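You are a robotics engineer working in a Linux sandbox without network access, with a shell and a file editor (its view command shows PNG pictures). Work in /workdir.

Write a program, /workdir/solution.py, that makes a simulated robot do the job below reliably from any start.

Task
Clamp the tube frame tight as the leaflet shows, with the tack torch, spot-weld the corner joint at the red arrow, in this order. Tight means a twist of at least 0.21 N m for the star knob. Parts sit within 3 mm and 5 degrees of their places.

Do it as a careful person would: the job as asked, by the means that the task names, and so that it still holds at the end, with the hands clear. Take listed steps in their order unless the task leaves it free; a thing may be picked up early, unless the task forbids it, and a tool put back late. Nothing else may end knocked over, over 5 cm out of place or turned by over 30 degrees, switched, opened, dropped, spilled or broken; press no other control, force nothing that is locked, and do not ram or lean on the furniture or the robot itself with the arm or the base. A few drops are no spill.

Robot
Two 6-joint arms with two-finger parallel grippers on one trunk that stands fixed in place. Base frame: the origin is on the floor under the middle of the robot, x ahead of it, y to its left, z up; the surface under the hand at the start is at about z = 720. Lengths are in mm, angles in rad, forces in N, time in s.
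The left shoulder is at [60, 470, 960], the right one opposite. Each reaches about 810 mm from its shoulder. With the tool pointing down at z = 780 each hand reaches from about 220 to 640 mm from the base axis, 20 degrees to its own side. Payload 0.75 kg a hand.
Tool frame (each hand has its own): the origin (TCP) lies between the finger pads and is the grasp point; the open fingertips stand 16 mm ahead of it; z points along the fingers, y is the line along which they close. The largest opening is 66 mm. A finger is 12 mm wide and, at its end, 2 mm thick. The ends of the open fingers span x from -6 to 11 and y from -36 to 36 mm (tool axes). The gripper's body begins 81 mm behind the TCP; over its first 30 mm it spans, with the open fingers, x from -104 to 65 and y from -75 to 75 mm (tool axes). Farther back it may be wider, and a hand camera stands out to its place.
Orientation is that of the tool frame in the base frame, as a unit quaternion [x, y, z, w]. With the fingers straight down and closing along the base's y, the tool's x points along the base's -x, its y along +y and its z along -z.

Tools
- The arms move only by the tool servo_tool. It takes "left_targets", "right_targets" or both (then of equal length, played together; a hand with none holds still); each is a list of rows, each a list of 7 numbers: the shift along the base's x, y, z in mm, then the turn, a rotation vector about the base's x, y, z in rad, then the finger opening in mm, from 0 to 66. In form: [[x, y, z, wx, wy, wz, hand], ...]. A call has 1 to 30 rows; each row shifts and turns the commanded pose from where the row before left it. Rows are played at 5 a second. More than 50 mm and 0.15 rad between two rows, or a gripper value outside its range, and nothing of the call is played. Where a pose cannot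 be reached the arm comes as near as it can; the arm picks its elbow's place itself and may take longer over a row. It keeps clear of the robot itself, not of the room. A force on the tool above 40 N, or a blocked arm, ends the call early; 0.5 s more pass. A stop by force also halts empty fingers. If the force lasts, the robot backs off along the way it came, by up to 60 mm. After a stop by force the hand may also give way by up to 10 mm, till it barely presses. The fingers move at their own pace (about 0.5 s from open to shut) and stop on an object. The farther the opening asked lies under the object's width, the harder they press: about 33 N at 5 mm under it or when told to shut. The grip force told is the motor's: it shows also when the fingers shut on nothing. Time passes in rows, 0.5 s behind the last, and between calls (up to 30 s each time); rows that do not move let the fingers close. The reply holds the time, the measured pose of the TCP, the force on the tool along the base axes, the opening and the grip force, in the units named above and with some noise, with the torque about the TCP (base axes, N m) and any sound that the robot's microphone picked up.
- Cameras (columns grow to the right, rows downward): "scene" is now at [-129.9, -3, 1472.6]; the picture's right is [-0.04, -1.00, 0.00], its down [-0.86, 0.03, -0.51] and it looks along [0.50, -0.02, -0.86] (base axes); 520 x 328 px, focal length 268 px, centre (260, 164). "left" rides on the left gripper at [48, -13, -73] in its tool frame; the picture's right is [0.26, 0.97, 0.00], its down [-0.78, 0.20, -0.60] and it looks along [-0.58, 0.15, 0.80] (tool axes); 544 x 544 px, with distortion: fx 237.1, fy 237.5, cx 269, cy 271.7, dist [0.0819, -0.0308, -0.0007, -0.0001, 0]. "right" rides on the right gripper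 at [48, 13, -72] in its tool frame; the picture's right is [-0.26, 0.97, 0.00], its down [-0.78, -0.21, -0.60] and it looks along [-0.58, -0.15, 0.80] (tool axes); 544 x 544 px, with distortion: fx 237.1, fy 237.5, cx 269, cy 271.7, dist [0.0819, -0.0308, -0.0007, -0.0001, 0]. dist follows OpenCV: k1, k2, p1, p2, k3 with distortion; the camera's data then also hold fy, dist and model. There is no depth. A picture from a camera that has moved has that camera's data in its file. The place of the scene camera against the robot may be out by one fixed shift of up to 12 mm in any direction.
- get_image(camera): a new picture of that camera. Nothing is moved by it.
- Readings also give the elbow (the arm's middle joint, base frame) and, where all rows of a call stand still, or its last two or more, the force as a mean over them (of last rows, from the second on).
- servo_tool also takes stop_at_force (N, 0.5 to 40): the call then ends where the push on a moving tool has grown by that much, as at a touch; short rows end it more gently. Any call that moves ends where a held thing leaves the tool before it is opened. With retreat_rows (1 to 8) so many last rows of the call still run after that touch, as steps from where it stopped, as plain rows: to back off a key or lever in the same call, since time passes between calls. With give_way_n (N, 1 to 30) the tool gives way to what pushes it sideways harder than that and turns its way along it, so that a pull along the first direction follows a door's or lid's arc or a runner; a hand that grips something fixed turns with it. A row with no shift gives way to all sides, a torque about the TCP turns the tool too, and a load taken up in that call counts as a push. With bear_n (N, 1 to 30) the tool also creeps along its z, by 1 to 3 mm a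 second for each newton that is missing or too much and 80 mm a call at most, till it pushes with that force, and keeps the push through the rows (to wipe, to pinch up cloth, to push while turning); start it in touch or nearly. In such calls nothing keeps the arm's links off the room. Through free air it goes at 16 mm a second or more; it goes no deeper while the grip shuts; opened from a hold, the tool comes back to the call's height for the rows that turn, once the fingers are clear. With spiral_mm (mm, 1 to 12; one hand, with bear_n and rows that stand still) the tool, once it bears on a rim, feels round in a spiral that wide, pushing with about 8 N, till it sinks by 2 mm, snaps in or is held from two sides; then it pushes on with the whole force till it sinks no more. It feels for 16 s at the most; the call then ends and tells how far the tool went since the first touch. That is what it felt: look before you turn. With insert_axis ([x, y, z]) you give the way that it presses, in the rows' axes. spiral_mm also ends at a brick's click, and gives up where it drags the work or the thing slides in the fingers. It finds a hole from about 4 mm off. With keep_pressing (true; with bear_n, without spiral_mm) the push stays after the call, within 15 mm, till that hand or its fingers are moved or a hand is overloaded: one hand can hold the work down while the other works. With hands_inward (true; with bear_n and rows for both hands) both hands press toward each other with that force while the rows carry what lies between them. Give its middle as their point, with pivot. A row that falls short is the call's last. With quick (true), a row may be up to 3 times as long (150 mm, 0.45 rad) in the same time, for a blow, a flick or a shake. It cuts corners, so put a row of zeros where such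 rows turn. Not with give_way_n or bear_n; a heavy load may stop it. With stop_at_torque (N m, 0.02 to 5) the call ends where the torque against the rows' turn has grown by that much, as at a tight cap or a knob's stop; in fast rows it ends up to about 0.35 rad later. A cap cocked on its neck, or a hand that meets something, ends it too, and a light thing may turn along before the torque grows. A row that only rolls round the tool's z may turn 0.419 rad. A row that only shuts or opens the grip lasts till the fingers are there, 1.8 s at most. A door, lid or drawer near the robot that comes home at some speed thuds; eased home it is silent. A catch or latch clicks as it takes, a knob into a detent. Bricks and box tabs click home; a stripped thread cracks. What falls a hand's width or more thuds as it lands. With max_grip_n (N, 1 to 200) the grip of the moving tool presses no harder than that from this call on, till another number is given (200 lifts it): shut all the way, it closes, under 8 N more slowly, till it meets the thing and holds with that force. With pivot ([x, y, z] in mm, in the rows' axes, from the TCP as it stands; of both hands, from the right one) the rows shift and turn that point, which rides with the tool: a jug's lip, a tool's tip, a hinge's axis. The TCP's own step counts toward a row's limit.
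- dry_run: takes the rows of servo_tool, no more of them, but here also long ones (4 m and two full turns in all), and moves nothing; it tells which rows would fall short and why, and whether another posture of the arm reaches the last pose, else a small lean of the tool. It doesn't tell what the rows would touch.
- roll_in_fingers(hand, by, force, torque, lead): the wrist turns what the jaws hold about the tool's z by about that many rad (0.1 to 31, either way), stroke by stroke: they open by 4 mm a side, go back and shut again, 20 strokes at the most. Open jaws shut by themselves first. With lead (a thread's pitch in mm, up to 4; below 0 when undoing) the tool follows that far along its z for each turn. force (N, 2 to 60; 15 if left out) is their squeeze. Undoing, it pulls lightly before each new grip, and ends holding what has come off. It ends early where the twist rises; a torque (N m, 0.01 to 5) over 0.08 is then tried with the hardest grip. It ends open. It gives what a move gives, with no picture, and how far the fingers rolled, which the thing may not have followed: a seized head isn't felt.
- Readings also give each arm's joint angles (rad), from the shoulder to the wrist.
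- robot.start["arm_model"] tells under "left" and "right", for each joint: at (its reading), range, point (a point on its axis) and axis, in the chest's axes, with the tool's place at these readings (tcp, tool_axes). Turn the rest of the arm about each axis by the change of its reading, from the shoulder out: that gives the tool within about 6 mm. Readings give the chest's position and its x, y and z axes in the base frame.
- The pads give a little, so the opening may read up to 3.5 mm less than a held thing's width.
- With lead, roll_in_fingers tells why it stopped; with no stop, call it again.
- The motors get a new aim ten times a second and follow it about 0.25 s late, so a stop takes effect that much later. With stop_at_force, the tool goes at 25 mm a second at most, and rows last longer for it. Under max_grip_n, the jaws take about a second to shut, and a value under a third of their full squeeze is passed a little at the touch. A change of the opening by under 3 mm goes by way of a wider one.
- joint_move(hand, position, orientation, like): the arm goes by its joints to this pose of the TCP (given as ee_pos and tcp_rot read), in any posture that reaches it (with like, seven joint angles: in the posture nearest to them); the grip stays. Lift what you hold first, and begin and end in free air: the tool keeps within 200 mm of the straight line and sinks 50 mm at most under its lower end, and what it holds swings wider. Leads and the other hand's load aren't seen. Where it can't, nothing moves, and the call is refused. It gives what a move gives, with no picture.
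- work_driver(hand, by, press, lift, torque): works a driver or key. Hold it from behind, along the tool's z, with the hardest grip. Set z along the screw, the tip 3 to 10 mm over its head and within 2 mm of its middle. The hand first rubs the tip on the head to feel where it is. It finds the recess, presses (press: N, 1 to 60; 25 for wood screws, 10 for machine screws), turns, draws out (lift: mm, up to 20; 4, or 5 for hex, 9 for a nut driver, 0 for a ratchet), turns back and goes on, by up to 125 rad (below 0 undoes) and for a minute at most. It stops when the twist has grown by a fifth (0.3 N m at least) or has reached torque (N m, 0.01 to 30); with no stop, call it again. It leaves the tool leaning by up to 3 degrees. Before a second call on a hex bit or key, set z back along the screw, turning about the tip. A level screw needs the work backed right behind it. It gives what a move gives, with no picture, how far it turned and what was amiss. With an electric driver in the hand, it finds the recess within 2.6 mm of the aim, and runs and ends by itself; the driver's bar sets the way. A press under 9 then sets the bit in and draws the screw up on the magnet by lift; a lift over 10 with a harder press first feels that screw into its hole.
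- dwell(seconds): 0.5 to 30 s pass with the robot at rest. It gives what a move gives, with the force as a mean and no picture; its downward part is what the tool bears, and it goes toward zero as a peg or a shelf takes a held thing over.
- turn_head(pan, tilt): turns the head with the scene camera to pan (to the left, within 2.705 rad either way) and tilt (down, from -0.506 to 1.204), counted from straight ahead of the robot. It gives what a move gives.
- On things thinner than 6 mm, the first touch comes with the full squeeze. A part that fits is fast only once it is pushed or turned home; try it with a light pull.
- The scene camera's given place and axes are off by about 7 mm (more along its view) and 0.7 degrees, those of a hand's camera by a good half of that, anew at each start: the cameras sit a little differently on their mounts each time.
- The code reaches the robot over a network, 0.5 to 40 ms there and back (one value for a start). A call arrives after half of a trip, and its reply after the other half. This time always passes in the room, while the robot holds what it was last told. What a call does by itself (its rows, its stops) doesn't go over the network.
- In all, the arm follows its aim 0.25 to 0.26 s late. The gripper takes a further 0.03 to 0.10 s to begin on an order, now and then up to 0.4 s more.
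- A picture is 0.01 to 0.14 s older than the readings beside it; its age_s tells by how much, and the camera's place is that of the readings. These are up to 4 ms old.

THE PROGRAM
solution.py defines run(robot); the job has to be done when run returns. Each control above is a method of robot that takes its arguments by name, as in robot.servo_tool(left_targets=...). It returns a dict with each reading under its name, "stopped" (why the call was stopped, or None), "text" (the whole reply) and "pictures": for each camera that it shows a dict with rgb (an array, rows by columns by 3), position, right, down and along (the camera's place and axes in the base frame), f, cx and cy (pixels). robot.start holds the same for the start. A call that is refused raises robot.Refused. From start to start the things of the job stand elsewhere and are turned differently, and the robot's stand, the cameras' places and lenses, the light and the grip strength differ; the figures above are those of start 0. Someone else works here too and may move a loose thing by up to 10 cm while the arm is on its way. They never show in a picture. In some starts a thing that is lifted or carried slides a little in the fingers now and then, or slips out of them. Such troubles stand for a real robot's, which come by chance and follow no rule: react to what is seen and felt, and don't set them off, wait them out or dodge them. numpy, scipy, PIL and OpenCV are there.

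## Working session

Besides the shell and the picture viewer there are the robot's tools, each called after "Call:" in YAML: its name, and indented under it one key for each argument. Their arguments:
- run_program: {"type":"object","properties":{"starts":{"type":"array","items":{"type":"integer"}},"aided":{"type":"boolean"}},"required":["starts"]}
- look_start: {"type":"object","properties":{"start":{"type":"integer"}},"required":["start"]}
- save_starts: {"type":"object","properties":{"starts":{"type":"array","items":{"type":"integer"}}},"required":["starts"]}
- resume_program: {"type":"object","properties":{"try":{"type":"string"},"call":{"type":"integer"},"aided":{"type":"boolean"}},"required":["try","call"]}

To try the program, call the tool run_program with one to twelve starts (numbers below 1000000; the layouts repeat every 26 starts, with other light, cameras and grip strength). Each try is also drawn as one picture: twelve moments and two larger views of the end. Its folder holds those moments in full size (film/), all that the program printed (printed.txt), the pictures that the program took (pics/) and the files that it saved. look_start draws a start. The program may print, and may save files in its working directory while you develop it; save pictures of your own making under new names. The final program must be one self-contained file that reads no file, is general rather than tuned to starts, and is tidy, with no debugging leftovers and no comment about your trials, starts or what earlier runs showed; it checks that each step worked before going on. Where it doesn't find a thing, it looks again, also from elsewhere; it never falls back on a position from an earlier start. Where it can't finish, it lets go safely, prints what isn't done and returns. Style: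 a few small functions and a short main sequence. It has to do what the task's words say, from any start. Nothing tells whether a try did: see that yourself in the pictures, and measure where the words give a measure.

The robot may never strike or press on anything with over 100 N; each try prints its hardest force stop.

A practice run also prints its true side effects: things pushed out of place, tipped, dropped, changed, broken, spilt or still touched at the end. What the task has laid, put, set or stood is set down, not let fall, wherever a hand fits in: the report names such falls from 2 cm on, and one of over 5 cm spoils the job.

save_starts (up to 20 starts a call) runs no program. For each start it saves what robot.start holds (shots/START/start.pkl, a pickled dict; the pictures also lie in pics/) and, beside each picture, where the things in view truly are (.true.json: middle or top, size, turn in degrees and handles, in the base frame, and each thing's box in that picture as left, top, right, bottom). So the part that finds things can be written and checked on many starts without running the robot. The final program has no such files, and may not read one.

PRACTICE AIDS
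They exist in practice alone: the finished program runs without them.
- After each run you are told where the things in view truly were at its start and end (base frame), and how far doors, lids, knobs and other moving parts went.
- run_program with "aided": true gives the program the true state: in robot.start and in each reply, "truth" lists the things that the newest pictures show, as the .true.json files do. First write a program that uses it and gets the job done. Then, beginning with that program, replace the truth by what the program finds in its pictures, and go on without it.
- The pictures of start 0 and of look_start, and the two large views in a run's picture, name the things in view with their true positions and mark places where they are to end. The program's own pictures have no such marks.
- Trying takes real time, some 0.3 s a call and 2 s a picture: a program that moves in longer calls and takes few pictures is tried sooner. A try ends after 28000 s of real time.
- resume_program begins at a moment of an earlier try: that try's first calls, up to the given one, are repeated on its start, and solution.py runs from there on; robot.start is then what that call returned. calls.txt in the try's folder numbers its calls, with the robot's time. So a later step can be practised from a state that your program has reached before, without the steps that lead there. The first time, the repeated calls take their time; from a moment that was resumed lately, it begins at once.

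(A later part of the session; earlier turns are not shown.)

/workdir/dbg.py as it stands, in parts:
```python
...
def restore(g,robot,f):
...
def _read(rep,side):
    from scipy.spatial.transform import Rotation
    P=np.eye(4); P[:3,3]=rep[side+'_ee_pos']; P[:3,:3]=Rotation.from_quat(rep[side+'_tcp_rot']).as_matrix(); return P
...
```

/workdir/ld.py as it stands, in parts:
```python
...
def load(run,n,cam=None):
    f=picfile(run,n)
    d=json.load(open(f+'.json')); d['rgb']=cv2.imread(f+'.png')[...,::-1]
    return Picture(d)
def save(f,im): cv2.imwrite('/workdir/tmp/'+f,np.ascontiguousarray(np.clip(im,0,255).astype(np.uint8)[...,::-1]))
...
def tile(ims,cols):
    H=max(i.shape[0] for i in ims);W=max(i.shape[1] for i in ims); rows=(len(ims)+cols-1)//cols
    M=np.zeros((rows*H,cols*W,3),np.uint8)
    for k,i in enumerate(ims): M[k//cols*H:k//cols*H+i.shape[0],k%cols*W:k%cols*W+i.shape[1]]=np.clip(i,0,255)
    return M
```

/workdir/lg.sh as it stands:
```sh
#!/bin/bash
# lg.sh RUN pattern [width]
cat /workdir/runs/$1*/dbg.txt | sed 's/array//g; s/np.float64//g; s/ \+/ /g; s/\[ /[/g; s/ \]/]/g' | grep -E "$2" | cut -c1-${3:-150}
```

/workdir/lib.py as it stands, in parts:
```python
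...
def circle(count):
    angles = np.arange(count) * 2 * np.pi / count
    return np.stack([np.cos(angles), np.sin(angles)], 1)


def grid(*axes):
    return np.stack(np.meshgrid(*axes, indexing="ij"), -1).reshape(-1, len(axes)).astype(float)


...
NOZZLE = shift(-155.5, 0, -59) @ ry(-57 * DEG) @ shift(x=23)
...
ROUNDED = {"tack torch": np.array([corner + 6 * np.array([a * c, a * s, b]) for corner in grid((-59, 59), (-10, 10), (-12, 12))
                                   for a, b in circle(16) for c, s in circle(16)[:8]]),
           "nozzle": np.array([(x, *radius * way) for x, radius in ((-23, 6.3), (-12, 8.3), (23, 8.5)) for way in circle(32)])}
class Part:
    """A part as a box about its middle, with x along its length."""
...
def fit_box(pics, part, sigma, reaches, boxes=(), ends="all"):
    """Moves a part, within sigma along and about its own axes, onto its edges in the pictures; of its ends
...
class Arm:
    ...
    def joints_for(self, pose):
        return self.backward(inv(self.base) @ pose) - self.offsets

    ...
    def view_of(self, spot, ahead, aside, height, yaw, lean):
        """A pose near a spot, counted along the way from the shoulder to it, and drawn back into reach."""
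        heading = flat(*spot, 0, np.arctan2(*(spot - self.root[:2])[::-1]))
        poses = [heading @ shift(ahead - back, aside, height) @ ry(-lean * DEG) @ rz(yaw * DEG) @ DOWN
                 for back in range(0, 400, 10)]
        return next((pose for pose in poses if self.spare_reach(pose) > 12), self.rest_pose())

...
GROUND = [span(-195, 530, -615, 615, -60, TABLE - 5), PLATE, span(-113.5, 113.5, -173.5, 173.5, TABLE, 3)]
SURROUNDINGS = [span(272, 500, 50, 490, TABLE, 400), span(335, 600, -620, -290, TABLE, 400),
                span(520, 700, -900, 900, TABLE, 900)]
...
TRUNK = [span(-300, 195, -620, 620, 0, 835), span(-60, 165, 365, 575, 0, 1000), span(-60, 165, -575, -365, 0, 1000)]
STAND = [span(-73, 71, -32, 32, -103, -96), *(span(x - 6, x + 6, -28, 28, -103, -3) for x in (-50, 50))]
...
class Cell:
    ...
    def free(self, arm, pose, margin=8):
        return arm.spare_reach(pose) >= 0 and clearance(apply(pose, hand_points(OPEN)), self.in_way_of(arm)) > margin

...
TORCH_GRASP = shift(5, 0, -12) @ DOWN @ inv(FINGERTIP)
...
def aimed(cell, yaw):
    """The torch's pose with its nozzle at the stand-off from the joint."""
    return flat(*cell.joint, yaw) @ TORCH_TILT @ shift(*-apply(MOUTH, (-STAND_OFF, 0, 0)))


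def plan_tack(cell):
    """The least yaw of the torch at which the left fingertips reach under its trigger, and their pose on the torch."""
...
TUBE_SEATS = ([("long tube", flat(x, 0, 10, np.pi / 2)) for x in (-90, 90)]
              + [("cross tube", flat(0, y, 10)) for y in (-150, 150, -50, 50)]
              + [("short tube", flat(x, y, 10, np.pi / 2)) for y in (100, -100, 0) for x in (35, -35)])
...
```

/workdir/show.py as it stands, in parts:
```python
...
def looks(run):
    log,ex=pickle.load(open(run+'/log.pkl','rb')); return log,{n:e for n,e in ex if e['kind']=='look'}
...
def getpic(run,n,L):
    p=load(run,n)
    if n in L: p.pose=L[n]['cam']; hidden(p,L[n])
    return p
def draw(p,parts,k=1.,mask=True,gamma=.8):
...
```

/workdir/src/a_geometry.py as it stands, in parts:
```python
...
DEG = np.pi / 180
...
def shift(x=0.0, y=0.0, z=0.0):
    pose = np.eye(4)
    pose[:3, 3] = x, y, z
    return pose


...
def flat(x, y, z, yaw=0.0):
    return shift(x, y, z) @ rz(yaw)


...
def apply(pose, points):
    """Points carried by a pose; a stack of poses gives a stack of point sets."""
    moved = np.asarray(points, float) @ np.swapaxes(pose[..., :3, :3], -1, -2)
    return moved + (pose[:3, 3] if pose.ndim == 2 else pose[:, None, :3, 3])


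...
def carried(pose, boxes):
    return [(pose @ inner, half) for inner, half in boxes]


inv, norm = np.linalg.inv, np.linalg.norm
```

```bash
cd /workdir && ls runs | tail -12 && ls runs/048_start20 && ./lg.sh 048_start20 "cut|TACK|tight|Failed|seen" 260; cat tmp/u8.py; cat ld.py
```

```text
039_start0
040_start0
041_start17
042_start17
043_start17
044_start17
045_start17
046_start17
047_start0
048_start13
048_start20
048_start9
calls.txt
dbg.txt
film
film.png
log.pkl
pics
printed.txt
solution.py
state_133.pkl
[144 253s] TACK 44.0
[149 265s] cut short left None t: 265.3
[152 269s] cut short left None t: 269.1
[155 273s] cut short left None t: 273.1
 raise Failed(f"the {arm.side} arm is blocked")
<run_path>.Failed: the left arm is blocked
import sys; sys.path.insert(0,'/workdir')
from show import *
import dbg, lib
st=pickle.load(open('/workdir/shots/0/start.pkl','rb'))
class R: start=st
cell=dbg.restore(vars(lib),R,'/workdir/runs/041_start17/state_143.pkl')
L,Rr=cell.arms
for a in cell.arms: a.offsets=np.zeros(6)
for J in [(515,-110),(465,-110),(515,-60),(515,-10),(465,-60),(465,-10),(465,40),(415,-10),(415,40)]:
    for a in cell.arms: a.base=shift(-J[0],-J[1],-732)
    yaw,poke=plan_tack(cell); T=aimed(cell,yaw); S=shift(60,-420,91)
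    hl=apply(T@poke,hand_points(0)); hr=apply(T@TORCH_GRASP,hand_points(32))
    print(J,round(yaw/DEG),Rr.joints_for(T@TORCH_GRASP),round(Rr.spare_reach(T@TORCH_GRASP)),Rr.joints_for(S@TORCH_GRASP),round(Rr.spare_reach(S@TORCH_GRASP)),'hands',norm(hl[:,None]-hr,axis=2).min().round(1),L.joints_for(T@poke))
print(clearance(apply(TORCH_GRASP,HAND_BODY),Part('tack torch',np.eye(4)).boxes),clearance(apply(TORCH_GRASP,hand_points(50)),STAND))
import sys,json,pickle,glob,os; sys.path.insert(0,'/workdir')
from lib import *
np.set_printoptions(precision=2,suppress=True,linewidth=200)
_c={}
def picfile(run,n):
    if run not in _c:
        log,_=pickle.load(open(run+'/log.pkl','rb'))
        fs=sorted((f for f in glob.glob(run+'/pics/*.png') if not os.path.basename(f).startswith('000')),key=lambda f:int(os.path.basename(f).split('_')[0]))
        ns=[l[0] for l in log if l[1]=='get_image']
        _c[run]=dict(zip(ns,fs[len(fs)-len(ns):]))
    return _c[run][n][:-4]
def load(run,n,cam=None):
    f=picfile(run,n)
    d=json.load(open(f+'.json')); d['rgb']=cv2.imread(f+'.png')[...,::-1]
    return Picture(d)
def save(f,im): cv2.imwrite('/workdir/tmp/'+f,np.ascontiguousarray(np.clip(im,0,255).astype(np.uint8)[...,::-1]))
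def ortho(pic,pose,x0,x1,y0,y1,res,gamma=1.0,step=10):
    """image of the plane z=0 of pose; x to the right, y up; grid"""
    X,Y=np.meshgrid(np.arange(x0,x1,res),np.arange(y1,y0,-res))
    uv=pic.project(apply(pose,np.stack([X,Y,0*X],-1).reshape(-1,3))).reshape(*X.shape,2).astype(np.float32)
    im=cv2.remap(pic.rgb,uv,None,cv2.INTER_CUBIC); im=(255*(np.clip(im,0,255)/255)**gamma).astype(np.uint8)
    ov=im.copy()
    for x in range(int(np.ceil(x0/step))*step,int(x1),step):
        u=int(round((x-x0)/res)); cv2.line(ov,(u,0),(u,im.shape[0]),(0,255,0) if x%50 else (255,0,255),1)
    for y in range(int(np.ceil(y0/step))*step,int(y1),step):
        v=int(round((y1-y)/res)); cv2.line(ov,(0,v),(im.shape[1],v),(0,255,0) if y%50 else (255,0,255),1)
    im=cv2.addWeighted(im,.75,ov,.25,0)
    for x in range(int(np.ceil(x0/50))*50,int(x1),50): cv2.putText(im,str(x),(int((x-x0)/res),12),0,.4,(255,255,0),1)
    for y in range(int(np.ceil(y0/50))*50,int(y1),50): cv2.putText(im,str(y),(0,int((y1-y)/res)),0,.4,(255,255,0),1)
    return im
def tile(ims,cols):
    H=max(i.shape[0] for i in ims);W=max(i.shape[1] for i in ims); rows=(len(ims)+cols-1)//cols
    M=np.zeros((rows*H,cols*W,3),np.uint8)
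    for k,i in enumerate(ims): M[k//cols*H:k//cols*H+i.shape[0],k%cols*W:k%cols*W+i.shape[1]]=np.clip(i,0,255)
    return M
```

View /workdir/runs/048_start20/film.png

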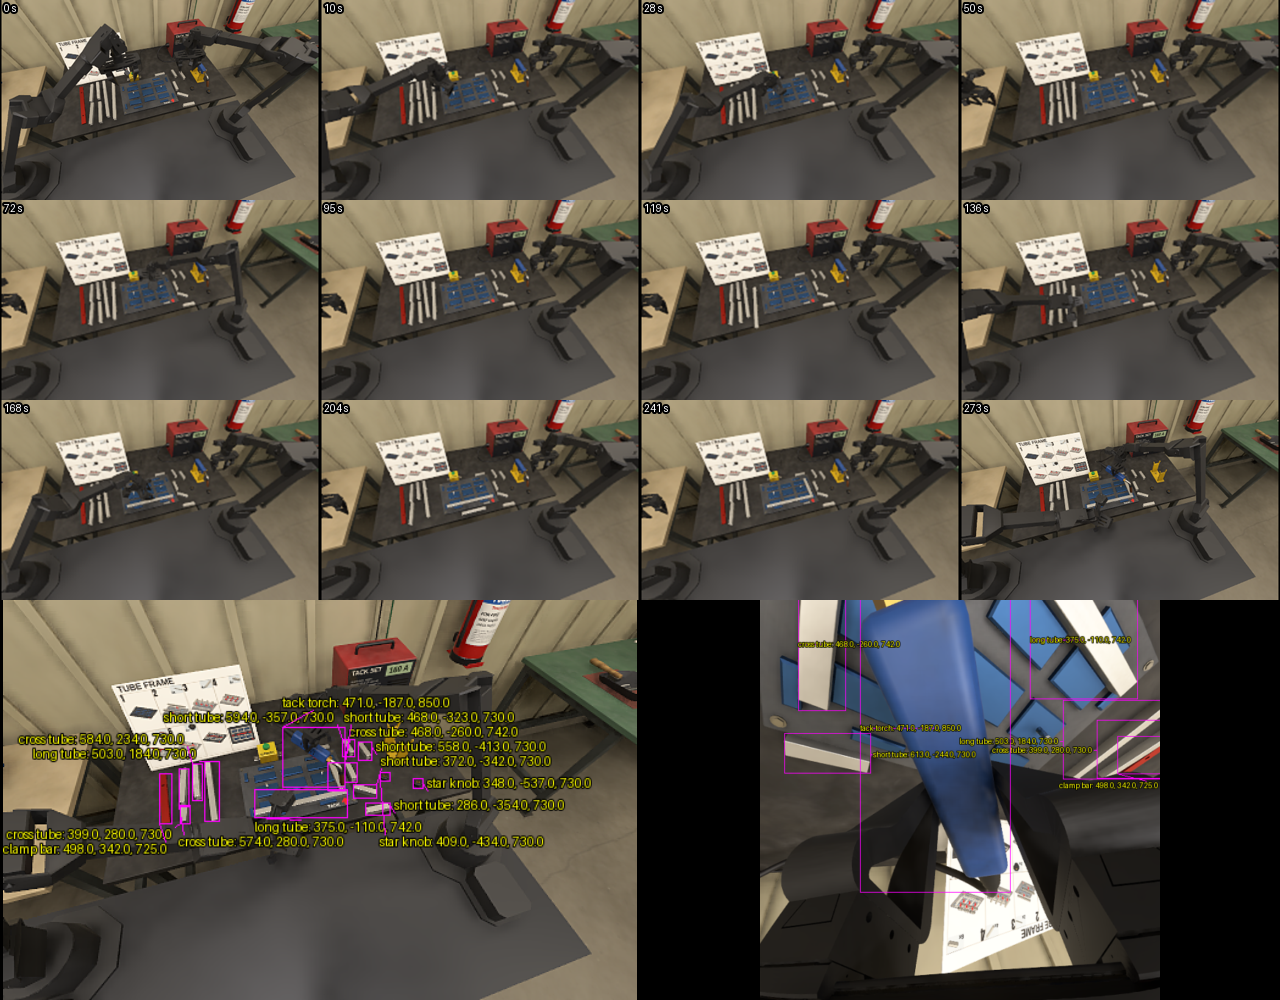

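```bash
cd /workdir && python3 -c "
import pickle
log,_=pickle.load(open('runs/048_start20/log.pkl','rb'))
for l in log[-14:]:
    print(l[0],l[1],len(l[2].get('left_targets',[])), l[3].get('left_ee_pos'), [x for x in l[3]['text'].split('\n') if 'reach' in x or 'body' in x])
"; grep -l "robot's body" runs/*/calls.txt | head -20
```

```text
142 servo_tool 0 [347.9, 526.8, 943.1] []
143 servo_tool 0 [347.9, 526.8, 943.2] []
144 get_image 0 None []
145 servo_tool 0 [347.8, 526.8, 943.3] []
146 servo_tool 0 [347.5, 526.6, 943.4] []
147 get_image 0 None []
148 servo_tool 0 [347.5, 526.6, 943.4] []
149 servo_tool 26 [226.8, -20.1, 820.4] ["left hand out of reach, approached as far as the arm can: row 24 (row 24: the arm would meet the robot's body; short by 29.0 mm and 0.035 rad)"]
150 servo_tool 6 [225.6, -27.3, 865.7] []
151 joint_move 0 [225.6, -27.3, 866.0] []
152 servo_tool 7 [211.6, -33.1, 842.2] ["left hand out of reach, approached as far as the arm can: row 4 (row 4: the arm would meet the robot's body; short by 13.0 mm and 0.017 rad)"]
153 servo_tool 6 [211.4, -33.6, 883.2] []
154 joint_move 0 [211.1, -33.9, 883.6] []
155 servo_tool 8 [203.8, -36.7, 849.0] ["left hand out of reach, approached as far as the arm can: row 5 (row 5: the arm would meet the robot's body; short by 21.0 mm and 0.017 rad)"]
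```

```bash
cd /workdir && cat > tmp/u9.py <<'E'
import sys; sys.path.insert(0,'/workdir')
from show import *
import dbg, lib
st=pickle.load(open('/workdir/shots/0/start.pkl','rb'))
class R: start=st
cell=dbg.restore(vars(lib),R,'/workdir/runs/041_start17/state_143.pkl')
L,Rr=cell.arms
for a in cell.arms: a.offsets=np.zeros(6)
torch=cell.parts[0]
print(torch.kind)
cell.parts=[torch]+[Part(k,s) for k,s in TUBE_SEATS]+[Part('clamp bar',flat(0,0,25,np.pi/2))]+[Part('star knob',flat(0,y,40)) for y in (100,-100)]
for J in [(515,-110),(465,-110),(515,-60),(515,-10),(465,-60),(465,-10),(465,40),(415,-10),(415,40)]:
    for a in cell.arms: a.base=shift(-J[0],-J[1],-732)
    cell.fixed=GROUND+SURROUNDINGS+carried(L.base,TRUNK)+carried(shift(60,-420,91),STAND)
    yaw,poke=plan_tack(cell); T=shift(z=12)@aimed(cell,yaw)
    torch.pose=T; Rr.q=Rr.joints_for(T@TORCH_GRASP)
    noz=(T@NOZZLE)[:3,3]
    print(J,round(yaw/DEG),noz)
    for aside,height,yw,lean in ((-90,80,20,30),(-60,80,20,30),(-30,80,10,30),(-30,60,10,40),(0,60,0,40),(60,70,-15,30),(90,70,-15,30),(120,70,-25,30)):
        out=None
        for ahead in range(-60,-300,-20):
            p=L.view_of(cell.joint[:2],ahead,aside,height,yw,lean)
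            if cell.free(L,p,25): out=p;break
        if out is None: print('   ',aside,height,None); continue
        cam=out@L.mount; v=apply(inv(cam),noz); d=noz-cam[:3,3]
        print('   ',aside,height,'ahead',ahead,'tcp',out[:3,3].round(),'base',apply(inv(L.base),out[:3,3]).round(),'dist',round(norm(d)),'az',round(np.degrees(np.arctan2(d[1],d[0]))),'el',round(np.degrees(np.arcsin(d[2]/norm(d)))),'px',(v[:2]/v[2]*237).round())
E
python3 tmp/u9.py
```

```text
tack torch
(515, -110) 57 [ -71.35 -146.05   65.68]
    -90 80 None
    -60 80 ahead -60 tcp [-197.  -53.   80.] base [ 318. -163.  812.] dist 242 az -39 el -13 px [-13.  55.]
    -30 80 ahead -60 tcp [-171.  -39.   80.] base [ 344. -149.  812.] dist 232 az -48 el -14 px [-18.  46.]
    -30 60 ahead -120 tcp [-162.  -57.   60.] base [ 353. -167.  792.] dist 213 az -47 el -5 px [-10.  41.]
    0 60 ahead -140 tcp [-144.  -25.   60.] base [ 371. -135.  792.] dist 227 az -58 el -5 px [-26.  35.]
    60 70 ahead -160 tcp [-100.   20.   70.] base [415. -90. 802.] dist 251 az -76 el -10 px [-55.  56.]
    90 70 ahead -180 tcp [-82.  51.  70.] base [433. -59. 802.] dist 278 az -81 el -9 px [-78.  59.]
    120 70 ahead -240 tcp [-83. 118.  70.] base [432.   8. 802.] dist 345 az -84 el -7 px [-57.  74.]
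(465, -110) 43 [ -70.65 -148.25   65.68]
    -90 80 None
    -60 80 None
    -30 80 ahead -140 tcp [-164.  -34.   80.] base [ 301. -144.  812.] dist 234 az -52 el -13 px [-19.  46.]
    -30 60 ahead -180 tcp [-105.  640.  208.] base [360. 530. 940.] dist 814 az -84 el -15 px [-1787.  -522.]
    0 60 ahead -160 tcp [-145.   -4.   60.] base [ 320. -114.  792.] dist 249 az -62 el -4 px [-28.  37.]
    60 70 ahead -160 tcp [-90.  21.  70.] base [375. -89. 802.] dist 253 az -79 el -10 px [-55.  56.]
    90 70 ahead -160 tcp [-63.  33.  70.] base [402. -77. 802.] dist 261 az -85 el -9 px [-84.  56.]
    120 70 ahead -160 tcp [-35.  45.  70.] base [430. -65. 802.] dist 275 az -93 el -9 px [-85.  67.]
(515, -60) 37 [ -70.52 -149.24   65.68]
    -90 80 ahead -60 tcp [-207. -106.   80.] base [ 308. -166.  812.] dist 225 az -26 el -14 px [32. 64.]
    -60 80 ahead -60 tcp [-181.  -91.   80.] base [ 334. -151.  812.] dist 210 az -33 el -16 px [ 5. 51.]
    -30 80 ahead -120 tcp [-164.  -59.   80.] base [ 351. -119.  812.] dist 216 az -46 el -15 px [-13.  42.]
    -30 60 ahead -100 tcp [-155.  -77.   60.] base [ 360. -137.  792.] dist 197 az -45 el -6 px [-6. 40.]
    0 60 ahead -140 tcp [-148.  -27.   60.] base [367. -87. 792.] dist 231 az -57 el -5 px [-27.  36.]
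    60 70 ahead -140 tcp [-95.   2.  70.] base [420. -58. 802.] dist 235 az -75 el -11 px [-59.  53.]
    90 70 ahead -140 tcp [-69.  16.  70.] base [446. -44. 802.] dist 244 az -82 el -10 px [-91.  53.]
    120 70 ahead -140 tcp [-43.  31.  70.] base [472. -29. 802.] dist 259 az -90 el -10 px [-94.  65.]
(515, -10) 26 [ -70.55 -151.06   65.68]
    -90 80 ahead -60 tcp [-188. -144.   80.] base [ 327. -154.  812.] dist 195 az -18 el -17 px [61. 61.]
    -60 80 ahead -60 tcp [-162. -129.   80.] base [ 353. -139.  812.] dist 177 az -26 el -18 px [30. 46.]
    -30 80 ahead -80 tcp [-147.  -97.   80.] base [ 368. -107.  812.] dist 181 az -41 el -17 px [ 2. 33.]
    -30 60 ahead -80 tcp [-147.  -97.   60.] base [ 368. -107.  792.] dist 179 az -41 el -6 px [ 0. 39.]
    0 60 ahead -120 tcp [-155.  540.  208.] base [360. 530. 940.] dist 729 az -79 el -17 px [-1122.  -271.]
    60 70 ahead -140 tcp [-100.    1.   70.] base [415.  -9. 802.] dist 237 az -73 el -10 px [-60.  53.]
    90 70 ahead -120 tcp [-64.  -1.  70.] base [451. -11. 802.] dist 228 az -82 el -11 px [-100.   49.]
    120 70 ahead -120 tcp [-38.  14.  70.] base [477.   4. 802.] dist 244 az -91 el -10 px [-106.   62.]
(465, -60) 26 [ -70.55 -151.06   65.68]
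    -90 80 None
    -60 80 ahead -60 tcp [-169. -104.   80.] base [ 296. -164.  812.] dist 193 az -34 el -17 px [16. 49.]
    -30 80 ahead -100 tcp [-150.  -73.   80.] base [ 315. -133.  812.] dist 199 az -48 el -16 px [-7. 38.]
    -30 60 ahead -100 tcp [-150.  -73.   60.] base [ 315. -133.  792.] dist 198 az -48 el -6 px [-7. 40.]
    0 60 ahead -140 tcp [-105.  590.  208.] base [360. 530. 940.] dist 769 az -83 el -16 px [-1570.  -466.]
    60 70 ahead -140 tcp [-86.   2.  70.] base [379. -58. 802.] dist 236 az -79 el -10 px [-60.  53.]
    90 70 ahead -140 tcp [-59.  15.  70.] base [406. -45. 802.] dist 245 az -85 el -10 px [-91.  53.]
    120 70 ahead -120 tcp [-23.  10.  70.] base [442. -50. 802.] dist 243 az -96 el -10 px [-105.   62.]
(465, -10) 26 [ -70.55 -151.06   65.68]
    -90 80 ahead -260 tcp [-105.  540.  208.] base [360. 530. 940.] dist 721 az -83 el -17 px [-1371.  -415.]
    -60 80 ahead -60 tcp [-161. -124.   80.] base [ 304. -134.  812.] dist 177 az -29 el -18 px [31. 46.]
    -30 80 ahead -100 tcp [-153.  -75.   80.] base [312. -85. 812.] dist 199 az -46 el -16 px [-7. 38.]
    -30 60 ahead -80 tcp [-105.  540.  208.] base [360. 530. 940.] dist 721 az -83 el -17 px [-1371.  -415.]
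    0 60 ahead -80 tcp [-105.  540.  208.] base [360. 530. 940.] dist 721 az -83 el -17 px [-1371.  -415.]
    60 70 ahead -140 tcp [-91.   2.  70.] base [374.  -8. 802.] dist 237 az -77 el -10 px [-60.  53.]
    90 70 ahead -140 tcp [-64.  16.  70.] base [401.   6. 802.] dist 246 az -84 el -10 px [-91.  53.]
    120 70 ahead -120 tcp [-28.  12.  70.] base [437.   2. 802.] dist 244 az -94 el -10 px [-106.   62.]
(465, 40) 26 [ -70.55 -151.06   65.68]
    -90 80 ahead -200 tcp [-105.  490.  208.] base [360. 530. 940.] dist 674 az -82 el -19 px [-1196.  -370.]
    -60 80 ahead -60 tcp [-162. -127.   80.] base [303. -87. 812.] dist 177 az -27 el -18 px [31. 46.]
    -30 80 ahead -80 tcp [-145.  -95.   80.] base [320. -55. 812.] dist 181 az -42 el -17 px [ 2. 33.]
    -30 60 ahead -60 tcp [-105.  490.  208.] base [360. 530. 940.] dist 674 az -82 el -19 px [-1196.  -370.]
    0 60 ahead -60 tcp [-105.  490.  208.] base [360. 530. 940.] dist 674 az -82 el -19 px [-1196.  -370.]
    60 70 ahead -140 tcp [-96.   1.  70.] base [369.  41. 802.] dist 237 az -75 el -10 px [-60.  53.]
    90 70 ahead -120 tcp [-60.  -1.  70.] base [405.  39. 802.] dist 228 az -84 el -11 px [-100.   49.]
    120 70 ahead -120 tcp [-34.  13.  70.] base [431.  53. 802.] dist 244 az -92 el -10 px [-106.   62.]
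(415, -10) 26 [ -70.55 -151.06   65.68]
    -90 80 ahead -220 tcp [-55. 540. 208.] base [360. 530. 940.] dist 717 az -87 el -18 px [-1781.  -653.]
    -60 80 ahead -220 tcp [-55. 540. 208.] base [360. 530. 940.] dist 717 az -87 el -18 px [-1781.  -653.]
    -30 80 ahead -200 tcp [-55. 540. 208.] base [360. 530. 940.] dist 717 az -87 el -18 px [-1781.  -653.]
    -30 60 ahead -60 tcp [-55. 540. 208.] base [360. 530. 940.] dist 717 az -87 el -18 px [-1781.  -653.]
    0 60 ahead -60 tcp [-55. 540. 208.] base [360. 530. 940.] dist 717 az -87 el -18 px [-1781.  -653.]
    60 70 ahead -140 tcp [-81.   2.  70.] base [334.  -8. 802.] dist 236 az -81 el -10 px [-60.  53.]
    90 70 ahead -140 tcp [-54.  14.  70.] base [361.   4. 802.] dist 245 az -87 el -10 px [-91.  53.]
    120 70 ahead -120 tcp [-18.   8.  70.] base [397.  -2. 802.] dist 243 az -98 el -10 px [-105.   62.]
(415, 40) 26 [ -70.55 -151.06   65.68]
    -90 80 ahead -180 tcp [-55. 490. 208.] base [360. 530. 940.] dist 670 az -87 el -19 px [-1521.  -575.]
    -60 80 ahead -160 tcp [-55. 490. 208.] base [360. 530. 940.] dist 670 az -87 el -19 px [-1521.  -575.]
    -30 80 ahead -160 tcp [-55. 490. 208.] base [360. 530. 940.] dist 670 az -87 el -19 px [-1521.  -575.]
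    -30 60 ahead -60 tcp [-55. 490. 208.] base [360. 530. 940.] dist 670 az -87 el -19 px [-1521.  -575.]
    0 60 ahead -60 tcp [-55. 490. 208.] base [360. 530. 940.] dist 670 az -87 el -19 px [-1521.  -575.]
    60 70 ahead -140 tcp [-86.   2.  70.] base [329.  42. 802.] dist 236 az -79 el -10 px [-60.  53.]
    90 70 ahead -140 tcp [-59.  15.  70.] base [356.  55. 802.] dist 245 az -86 el -10 px [-91.  53.]
    120 70 ahead -120 tcp [-23.  10.  70.] base [392.  50. 802.] dist 243 az -96 el -10 px [-105.   62.]
```

```bash
cd /workdir && for r in 048_start9 048_start13 048_start20 046 047; do echo $r; ./lg.sh $r "refind tack|seen|watch.*T-err \[2|TACK" 200; done; cat show.py
```

```text
048_start9
[135 227s] refind tack torch 0.92 (261, 250, 109, 72) [-4.8 -0.12 -0.88 0. -0.62 2.] T-err [26.63 -0.18 22.12] yaw 0.0 tilt 0/0.6
[137 229s] refind tack torch 0.61 (123, 120, 30, 13) [-0.62 0.14 0. 0. -0. 0.03] T-err [26.01 -0.04 22.11] yaw 0.1 tilt 0/0.6
[143 236s] watch 0.99 (83, 82, 20, 19) [1.48 0.6 0.17 0.06 -0.4 0.11] T-err [26.53 0.15 21.65] yaw -0.1 tilt 1/0.4
[143 236s] TACK 37.0
[153 255s] seen cross tube 0.83 (226, 188, 0, 0) [-0. -0.26 -0.1]
[153 255s] seen nozzle 0.89 (90, 80, 20, 17) [1.26 -0.27 2.44]
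[157 262s] seen tack torch 0.72 (69, 50, 32, 27) [1.3 -4. -0.09]
[169 288s] watch 0.13 (86, 33, 21, 2) [0.84 -0.33 -0.18 0.13 -0.64 -0.] T-err [28.7 0.47 28.37] yaw 0.3 tilt 1/1.9
[169 288s] watch 0.99 (76, 75, 20, 16) [-1.56 0.21 -6.7 0. 0.81 0.55] T-err [26.46 0.97 21.79] yaw 0.8 tilt 1/0.5
048_start13
[129 218s] refind tack torch 0.94 (271, 254, 99, 67) [-3.31 -1.96 -1.18 -0. -0.63 0.23] T-err [25.54 -0.43 21.82] yaw 0.1 tilt 0/0.6
[131 220s] refind tack torch 0.41 (122, 122, 24, 7) [0.4 0.09 0. -0. -0. -0.03] T-err [25.94 -0.34 21.82] yaw 0.0 tilt 0/0.6
048_start20
[137 245s] refind tack torch 0.74 (259, 247, 99, 52) [-2.83 -1.32 -1.32 0. -0.97 0.75] T-err [27.21 0.14 21.68] yaw 0.1 tilt 0/1.0
[139 247s] refind tack torch 0.58 (124, 121, 36, 15) [-1.04 0.02 0. 0. -0. 0.06] T-err [26.16 0.15 21.67] yaw 0.1 tilt 0/1.0
[144 253s] watch 0.25 (87, 82, 28, 5) [-1.05 0.16 0.41 -0.12 1.39 -0.22] T-err [25.56 0.15 17.96] yaw -0.1 tilt 1/1.4
[144 253s] watch 0.95 (83, 82, 25, 17) [-0.93 0.58 3.53 0.08 -0.17 -0.04] T-err [25.68 0.56 21.09] yaw 0.0 tilt 1/0.2
[144 253s] TACK 44.0
046
[4 259s] refind tack torch 0.75 (271, 253, 99, 53) [-5.84 0.75 -1.73 -0. -0.04 0.38] T-err [25.38 0.21 21.27] yaw 0.0 tilt 0/0.0
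[6 261s] refind tack torch 1.0 (119, 119, 19, 17) [3.15 0.25 0. -0. -0. -0.06] T-err [28.53 0.47 21.28] yaw -0.0 tilt 0/0.0
[11 266s] watch 1.0 (80, 80, 16, 16) [1.23 0.11 0.1 -0. 0.22 0.07] T-err [29.89 0.38 20.37] yaw 0.1 tilt 1/1.2
[11 266s] TACK 56.0
[24 289s] seen cross tube 0.78 (271, 211, 0, 0) [-0. -0.05 -0.24]
[24 289s] seen nozzle 0.95 (88, 84, 21, 21) [-0.85 -3.1 -0.13]
[27 294s] seen tack torch 0.77 (75, 58, 21, 20) [-1.59 -5.94 -1.29]
[59 333s] watch 1.0 (81, 81, 16, 14) [0.9 0.25 -0.02 -0.07 2.16 -1.57] T-err [29.37 1.95 20.62] yaw -0.2 tilt 1/0.5
047
[5 1413s] refind tack torch 0.86 (261, 250, 109, 67) [-3.38 -0.39 -0.42 0. -0.7 0.58] T-err [26.48 -0.46 22.58] yaw 0.1 tilt 0/0.7
[7 1415s] refind tack torch 0.72 (123, 121, 37, 19) [-0.55 0.37 0. 0. -0. 0.06] T-err [25.94 -0.1 22.57] yaw 0.1 tilt 0/0.7
[12 1421s] watch 0.99 (89, 88, 18, 15) [0.05 0.84 0.34 0.35 0.02 0.04] T-err [26.48 0.13 21.48] yaw 0.2 tilt 1/0.4
[12 1421s] TACK 26.0
[20 1432s] seen cross tube 0.67 (60, 40, 0, 0) [0. 0.01 -0.53]
[20 1432s] seen nozzle 0.93 (45, 42, 10, 10) [1.17 0.72 2.03]
[24 1439s] seen tack torch 0.56 (63, 35, 33, 32) [0.08 -0.68 1.13]
[46 1476s] watch 1.0 (77, 77, 18, 13) [-0.04 -0. 0.21 0.06 -0.14 0.05] T-err [25.76 0.75 22.23] yaw 0.1 tilt 1/1.5
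"""show.py run n1 n2 ... : hand pictures with the model (as it was before the fit) drawn in"""
import sys; sys.path.insert(0,'/workdir')
from ld import *
def looks(run):
    log,ex=pickle.load(open(run+'/log.pkl','rb')); return log,{n:e for n,e in ex if e['kind']=='look'}
def hidden(pic,e):
    for side in (-1, 1):
        points = apply(inv(e['mount']), finger(side, e['width']+.7))
        for near in (points[:len(points) // 2], points[len(points) // 3:]):
            cv2.fillConvexPoly(pic.hidden, cv2.convexHull(pic.pixels(near[near[:, 2] > 5]).round().astype(np.int32)), 1.0)
    pic.hidden = cv2.dilate(pic.hidden, np.ones((3, 3)))
def getpic(run,n,L):
    p=load(run,n)
    if n in L: p.pose=L[n]['cam']; hidden(p,L[n])
    return p
def draw(p,parts,k=1.,mask=True,gamma=.8):
    im=(255*(cv2.resize(p.rgb,None,fx=k,fy=k,interpolation=cv2.INTER_CUBIC).clip(0,255)/255)**gamma).astype(np.uint8)
    for kind,pose in parts:
        pt=Part(kind,pose); a,b,c=pt.half
        if kind=='star knob': e=np.array([(r*np.cos(t),r*np.sin(t),c) for t in np.arange(0,6.28,.2) for r in (4,16)])
        else: e=box_edges(pt,apply(inv(pose),p.pose[:3,3]))[0][:,0]
        X=apply(inv(p.pose)@pose,e); X=X[X[:,2]>10]
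        for u,v in (p.pixels(X)+.5)*k-.5:
            if 0<=u<im.shape[1]-1 and 0<=v<im.shape[0]-1: im[int(round(v)),int(round(u))]=(255,0,255) if kind!='clamp bar' else (0,255,0)
    if mask:
        cs,_=cv2.findContours(cv2.resize(p.hidden,None,fx=k,fy=k,interpolation=0).astype(np.uint8),cv2.RETR_LIST,cv2.CHAIN_APPROX_NONE); cv2.drawContours(im,cs,-1,(0,120,0),1)
    return im[::-1,::-1].copy()
if __name__=='__main__':
    a=sys.argv[1:]; k=1.;cols=3
    if a[0].startswith('-'): k,cols=map(float,a.pop(0)[1:].split(',')); cols=int(cols)
    run=glob.glob(f'/workdir/runs/{int(a[0]):03d}_start{a[0].split(":")[1]}' if ':' in a[0] and 0 else (f'/workdir/runs/{int(a[0].split(":")[0]):03d}_start'+(a[0].split(':')[1] if ':' in a[0] else '*')))[0]
    log,L=looks(run); ims=[]
    for n in map(int,a[1:]):
        p=getpic(run,n,L); im=draw(p,L[n]['parts'] if n in L else [],k)
        if p.rgb.shape[0]!=p.rgb.shape[1]: im=im[::-1,::-1].copy()
        cv2.putText(im,str(n),(4,16),0,.6,(255,255,0),2); ims.append(im)
    save('a.png',tile(ims,cols))
```

```bash
cd /workdir && ./lg.sh 048_start9 "^\[1[3-7][0-9]" 190; cat > tmp/x1.py <<'E'
import sys; sys.path.insert(0,'/workdir')
from show import *
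ims=[]
for run,ns in (('runs/048_start13',(129,131)),('runs/046_start17',(4,6)),('runs/048_start9',(135,137))):
    log,L=looks(run)
    for n in ns:
        p=getpic(run,n,L); parts=[x for x in L[n]['parts'] if x[0]=='tack torch']
        im=draw(p,parts,1.0); cv2.putText(im,run[5:]+' '+str(n),(4,16),0,.6,(255,255,0),2); ims.append(im)
save('a.png',tile([ims[i] for i in (0,2,4,1,3,5)],3))
E
python3 tmp/x1.py
```

```text
[130 218s] check 0.84 (270, 266, 0, 0) [0.06 -0.39 -1.36 0.06 -0.27 -0.43] T-err [1. -0.33 -0.9] yaw 0.0 tilt 0/0.3
[131 222s] CHECKPOINT 131 t 222.4
[135 227s] refind tack torch 0.92 (261, 250, 109, 72) [-4.8 -0.12 -0.88 0. -0.62 2.] T-err [26.63 -0.18 22.12] yaw 0.0 tilt 0/0.6
[137 229s] refind tack torch 0.61 (123, 120, 30, 13) [-0.62 0.14 0. 0. -0. 0.03] T-err [26.01 -0.04 22.11] yaw 0.1 tilt 0/0.6
[141 234s] gripped 31.9 [-0.13 -0.32 -1.33] 20.9
[143 236s] watch 0.99 (83, 82, 20, 19) [1.48 0.6 0.17 0.06 -0.4 0.11] T-err [26.53 0.15 21.65] yaw -0.1 tilt 1/0.4
[143 236s] TACK 37.0
[146 241s] watch 0.84 (85, 72, 20, 12) [0.36 0.01 -0.02 0.18 0.2 -0.1] T-err [15.44 6.75 28.9] yaw 0.0 tilt 22/22.3
[146 241s] steer [-0.59 -0.56 2.13 -0.61 -2.68 2.29]
[147 243s] steer [0.04 1.38 1.46 0.04 0.81 0.83]
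[153 255s] watch 0.56 (85, 73, 20, 8) [0.34 0.01 -0.05 0.2 0.33 -0.18] T-err [16.14 7.25 29.] yaw -0.3 tilt 21/21.5
[153 255s] seen cross tube 0.83 (226, 188, 0, 0) [-0. -0.26 -0.1]
[153 255s] seen nozzle 0.89 (90, 80, 20, 17) [1.26 -0.27 2.44]
[156 262s] watch 0.63 (85, 77, 20, 9) [0.36 0.01 -0.08 0.19 0.33 -0.19] T-err [15.62 7.57 28.84] yaw -0.3 tilt 21/21.4
[157 262s] seen tack torch 0.72 (69, 50, 32, 27) [1.3 -4. -0.09]
[160 266s] aim [-1.73 0.16 -0.82]
[162 268s] aim [0.84 0.11 0.07]
[163 274s] SOUND heard: click
[163 274s] off 22 [0.47 -1.18 -11.4] [([-73.79, -148.75, 31.94]), -4.8, (-143.0, 22, ([33., -81., 141.]))]
[169 288s] watch 0.13 (86, 33, 21, 2) [0.84 -0.33 -0.18 0.13 -0.64 -0.] T-err [28.7 0.47 28.37] yaw 0.3 tilt 1/1.9
[169 288s] watch 0.99 (76, 75, 20, 16) [-1.56 0.21 -6.7 0. 0.81 0.55] T-err [26.46 0.97 21.79] yaw 0.8 tilt 1/0.5
[169 288s] steer [-0.63 0.07 -3.65 -0.64 1.81 -3.97]
[175 297s] bead 0.137816
```

View /workdir/tmp/a.png

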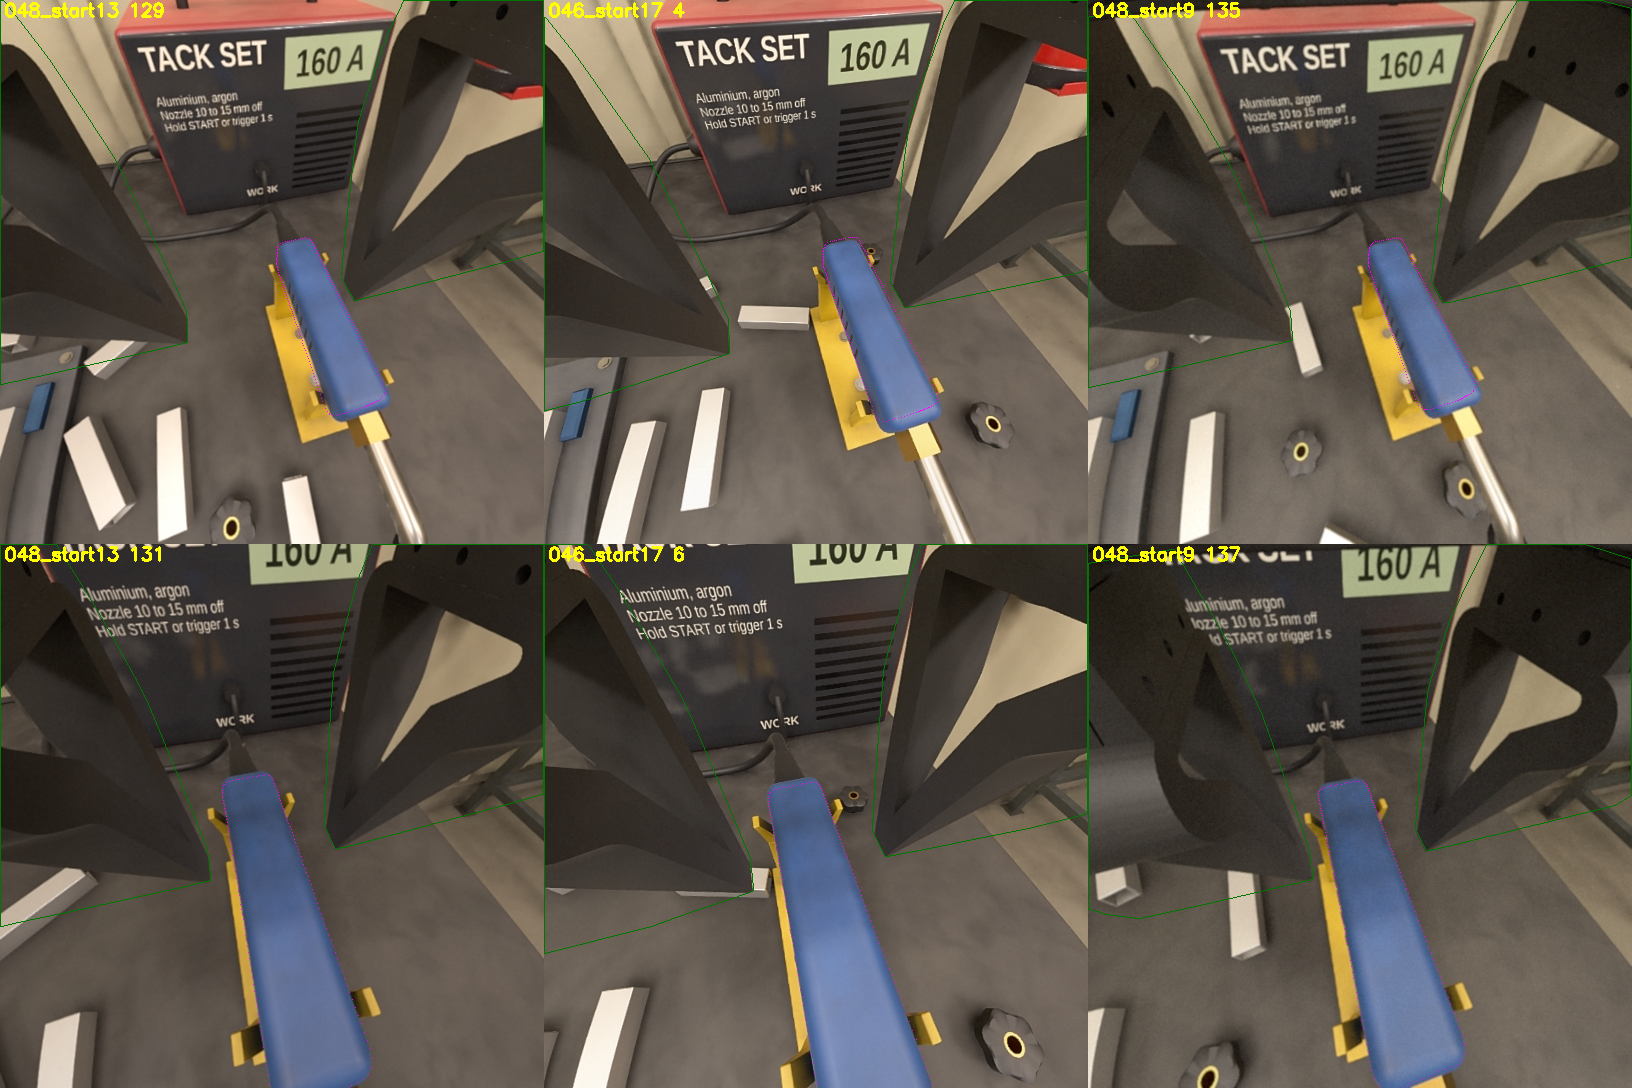

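```bash
cd /workdir && cat > tmp/x2.py <<'E'
import sys; sys.path.insert(0,'/workdir')
from show import *
import lib, dbg
S=[]
for run,ns in (('runs/048_start13',(129,131)),('runs/046_start17',(4,6)),('runs/048_start9',(135,137)),('runs/048_start20',(137,139)),('runs/047_start0',(5,7))):
    log,L=looks(run)
    S.append(([getpic(run,n,L) for n in ns],[x for x in L[ns[1]]['parts'] if x[0]=='tack torch'][0][1]))
for half in (65,66,67,68):
  for r in (5,6,7):
    lib.ROUNDED['tack torch']=np.array([corner + r * np.array([a * c, a * s, b]) for corner in grid((-half+r, half-r), (-16+r, 16-r), (-18+r, 18-r)) for a, b in circle(16) for c, s in circle(16)[:8]])
    out=[]
    for pics,pose in S:
        p=Part('tack torch',pose.copy()); s=fit_box(pics,p,np.array([5,3,3,1e-5,.02,.03]),(8,3,1.5))
        out.append((round(p.info[1]/p.info[0],2),round(p.info[3]/p.info[2],2),*p.pose[[0,2],3].round(1)))
    print(half,r,np.array(out).mean(0),np.array(out)[:,1])
log,L=looks('runs/048_start9')
for l in log:
    if 141<=l[0]<=172 and 'right_ee_pos' in l[3]:
        t=[x for x in l[3].get('truth') or [] if x['name']=='tack torch']
        if t: print(l[0],l[1],l[3]['t'],apply(inv(dbg._read(l[3],'right')),t[0]['handles'][0]).round(1),l[3]['right_grip_width'],t[0]['tilt'])
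E
python3 tmp/x2.py
```

```text
65 5 [ 0.97  0.75 58.14 90.62] [0.64 0.81 0.8  0.7  0.79]
65 6 [ 0.97  0.82 58.08 91.  ] [0.72 0.91 0.84 0.77 0.86]
65 7 [ 0.95  0.92 57.92 91.46] [0.97 0.97 0.9  0.87 0.88]
66 5 [ 0.97  0.78 58.9  90.14] [0.74 0.77 0.82 0.77 0.78]
66 6 [ 0.97  0.89 58.84 90.48] [0.92 0.93 0.91 0.83 0.88]
66 7 [ 0.97  0.95 58.74 90.9 ] [0.99 0.99 0.99 0.86 0.9 ]
67 5 [ 0.96  0.85 59.58 89.52] [0.82 0.86 0.86 0.8  0.91]
67 6 [ 0.97  0.94 59.58 89.92] [0.91 1.   0.97 0.86 0.95]
67 7 [ 0.98  0.95 59.52 90.3 ] [1.   1.   1.   0.84 0.9 ]
68 5 [ 0.94  0.93 60.3  88.82] [0.95 0.97 0.93 0.88 0.93]
68 6 [ 0.96  0.99 60.3  89.3 ] [0.95 1.   1.   0.98 1.  ]
68 7 [ 0.98  0.94 60.24 89.68] [0.96 1.   1.   0.85 0.91]
141 servo_tool 233.8 [ 4.5 -0.6  5.4] 31.9 0
142 servo_tool 235.9 [ 4.  -0.4  6. ] 31.9 1
144 servo_tool 239.6 [ 2.7 -2.5  0.5] 31.9 21
145 servo_tool 241.1 [ 2.9 -2.4  1. ] 31.9 22
147 servo_tool 242.6 [ 3.2 -2.4  0.5] 31.9 21
148 servo_tool 249.2 [ 3.3 -2.5  0.7] 31.9 21
149 servo_tool 250.7 [ 3.1 -2.6  0.2] 31.9 21
151 servo_tool 255.1 [ 2.9 -3.   0. ] 31.9 21
154 servo_tool 256.5 [ 3.1 -3.2  0.7] 31.9 21
155 servo_tool 262.0 [ 3.5 -2.6  0.5] 31.9 21
158 servo_tool 263.8 [ 3.4 -2.7  0.2] 31.9 21
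159 servo_tool 264.9 [ 3.7 -2.4  0.9] 31.9 21
160 servo_tool 265.6 [ 3.6 -3.3  0.5] 31.9 21
161 servo_tool 267.1 [ 3.3 -3.3 -0.1] 31.9 21
162 servo_tool 267.9 [ 3.2 -3.6  0.2] 31.9 21
163 servo_tool 273.5 [ 3.3 -3.   0.1] 31.9 22
164 servo_tool 276.2 [ 3.4 -3.2  0. ] 31.9 22
165 servo_tool 277.9 [ 2.9 -3.2  0.5] 31.9 21
166 servo_tool 283.6 [ 3.4 -3.1  0.5] 31.9 21
167 servo_tool 286.9 [ 5.5 -0.4 13.3] 31.9 0
168 servo_tool 288.4 [ 5.7  0.2 12.9] 31.9 1
170 servo_tool 290.1 [ 6.1 -0.1 12.7] 31.9 0
171 servo_tool 290.8 [ 5.4 -0.3 13. ] 31.9 0
172 servo_tool 291.7 [ 7.   1.  16.2] 49.9 0
```

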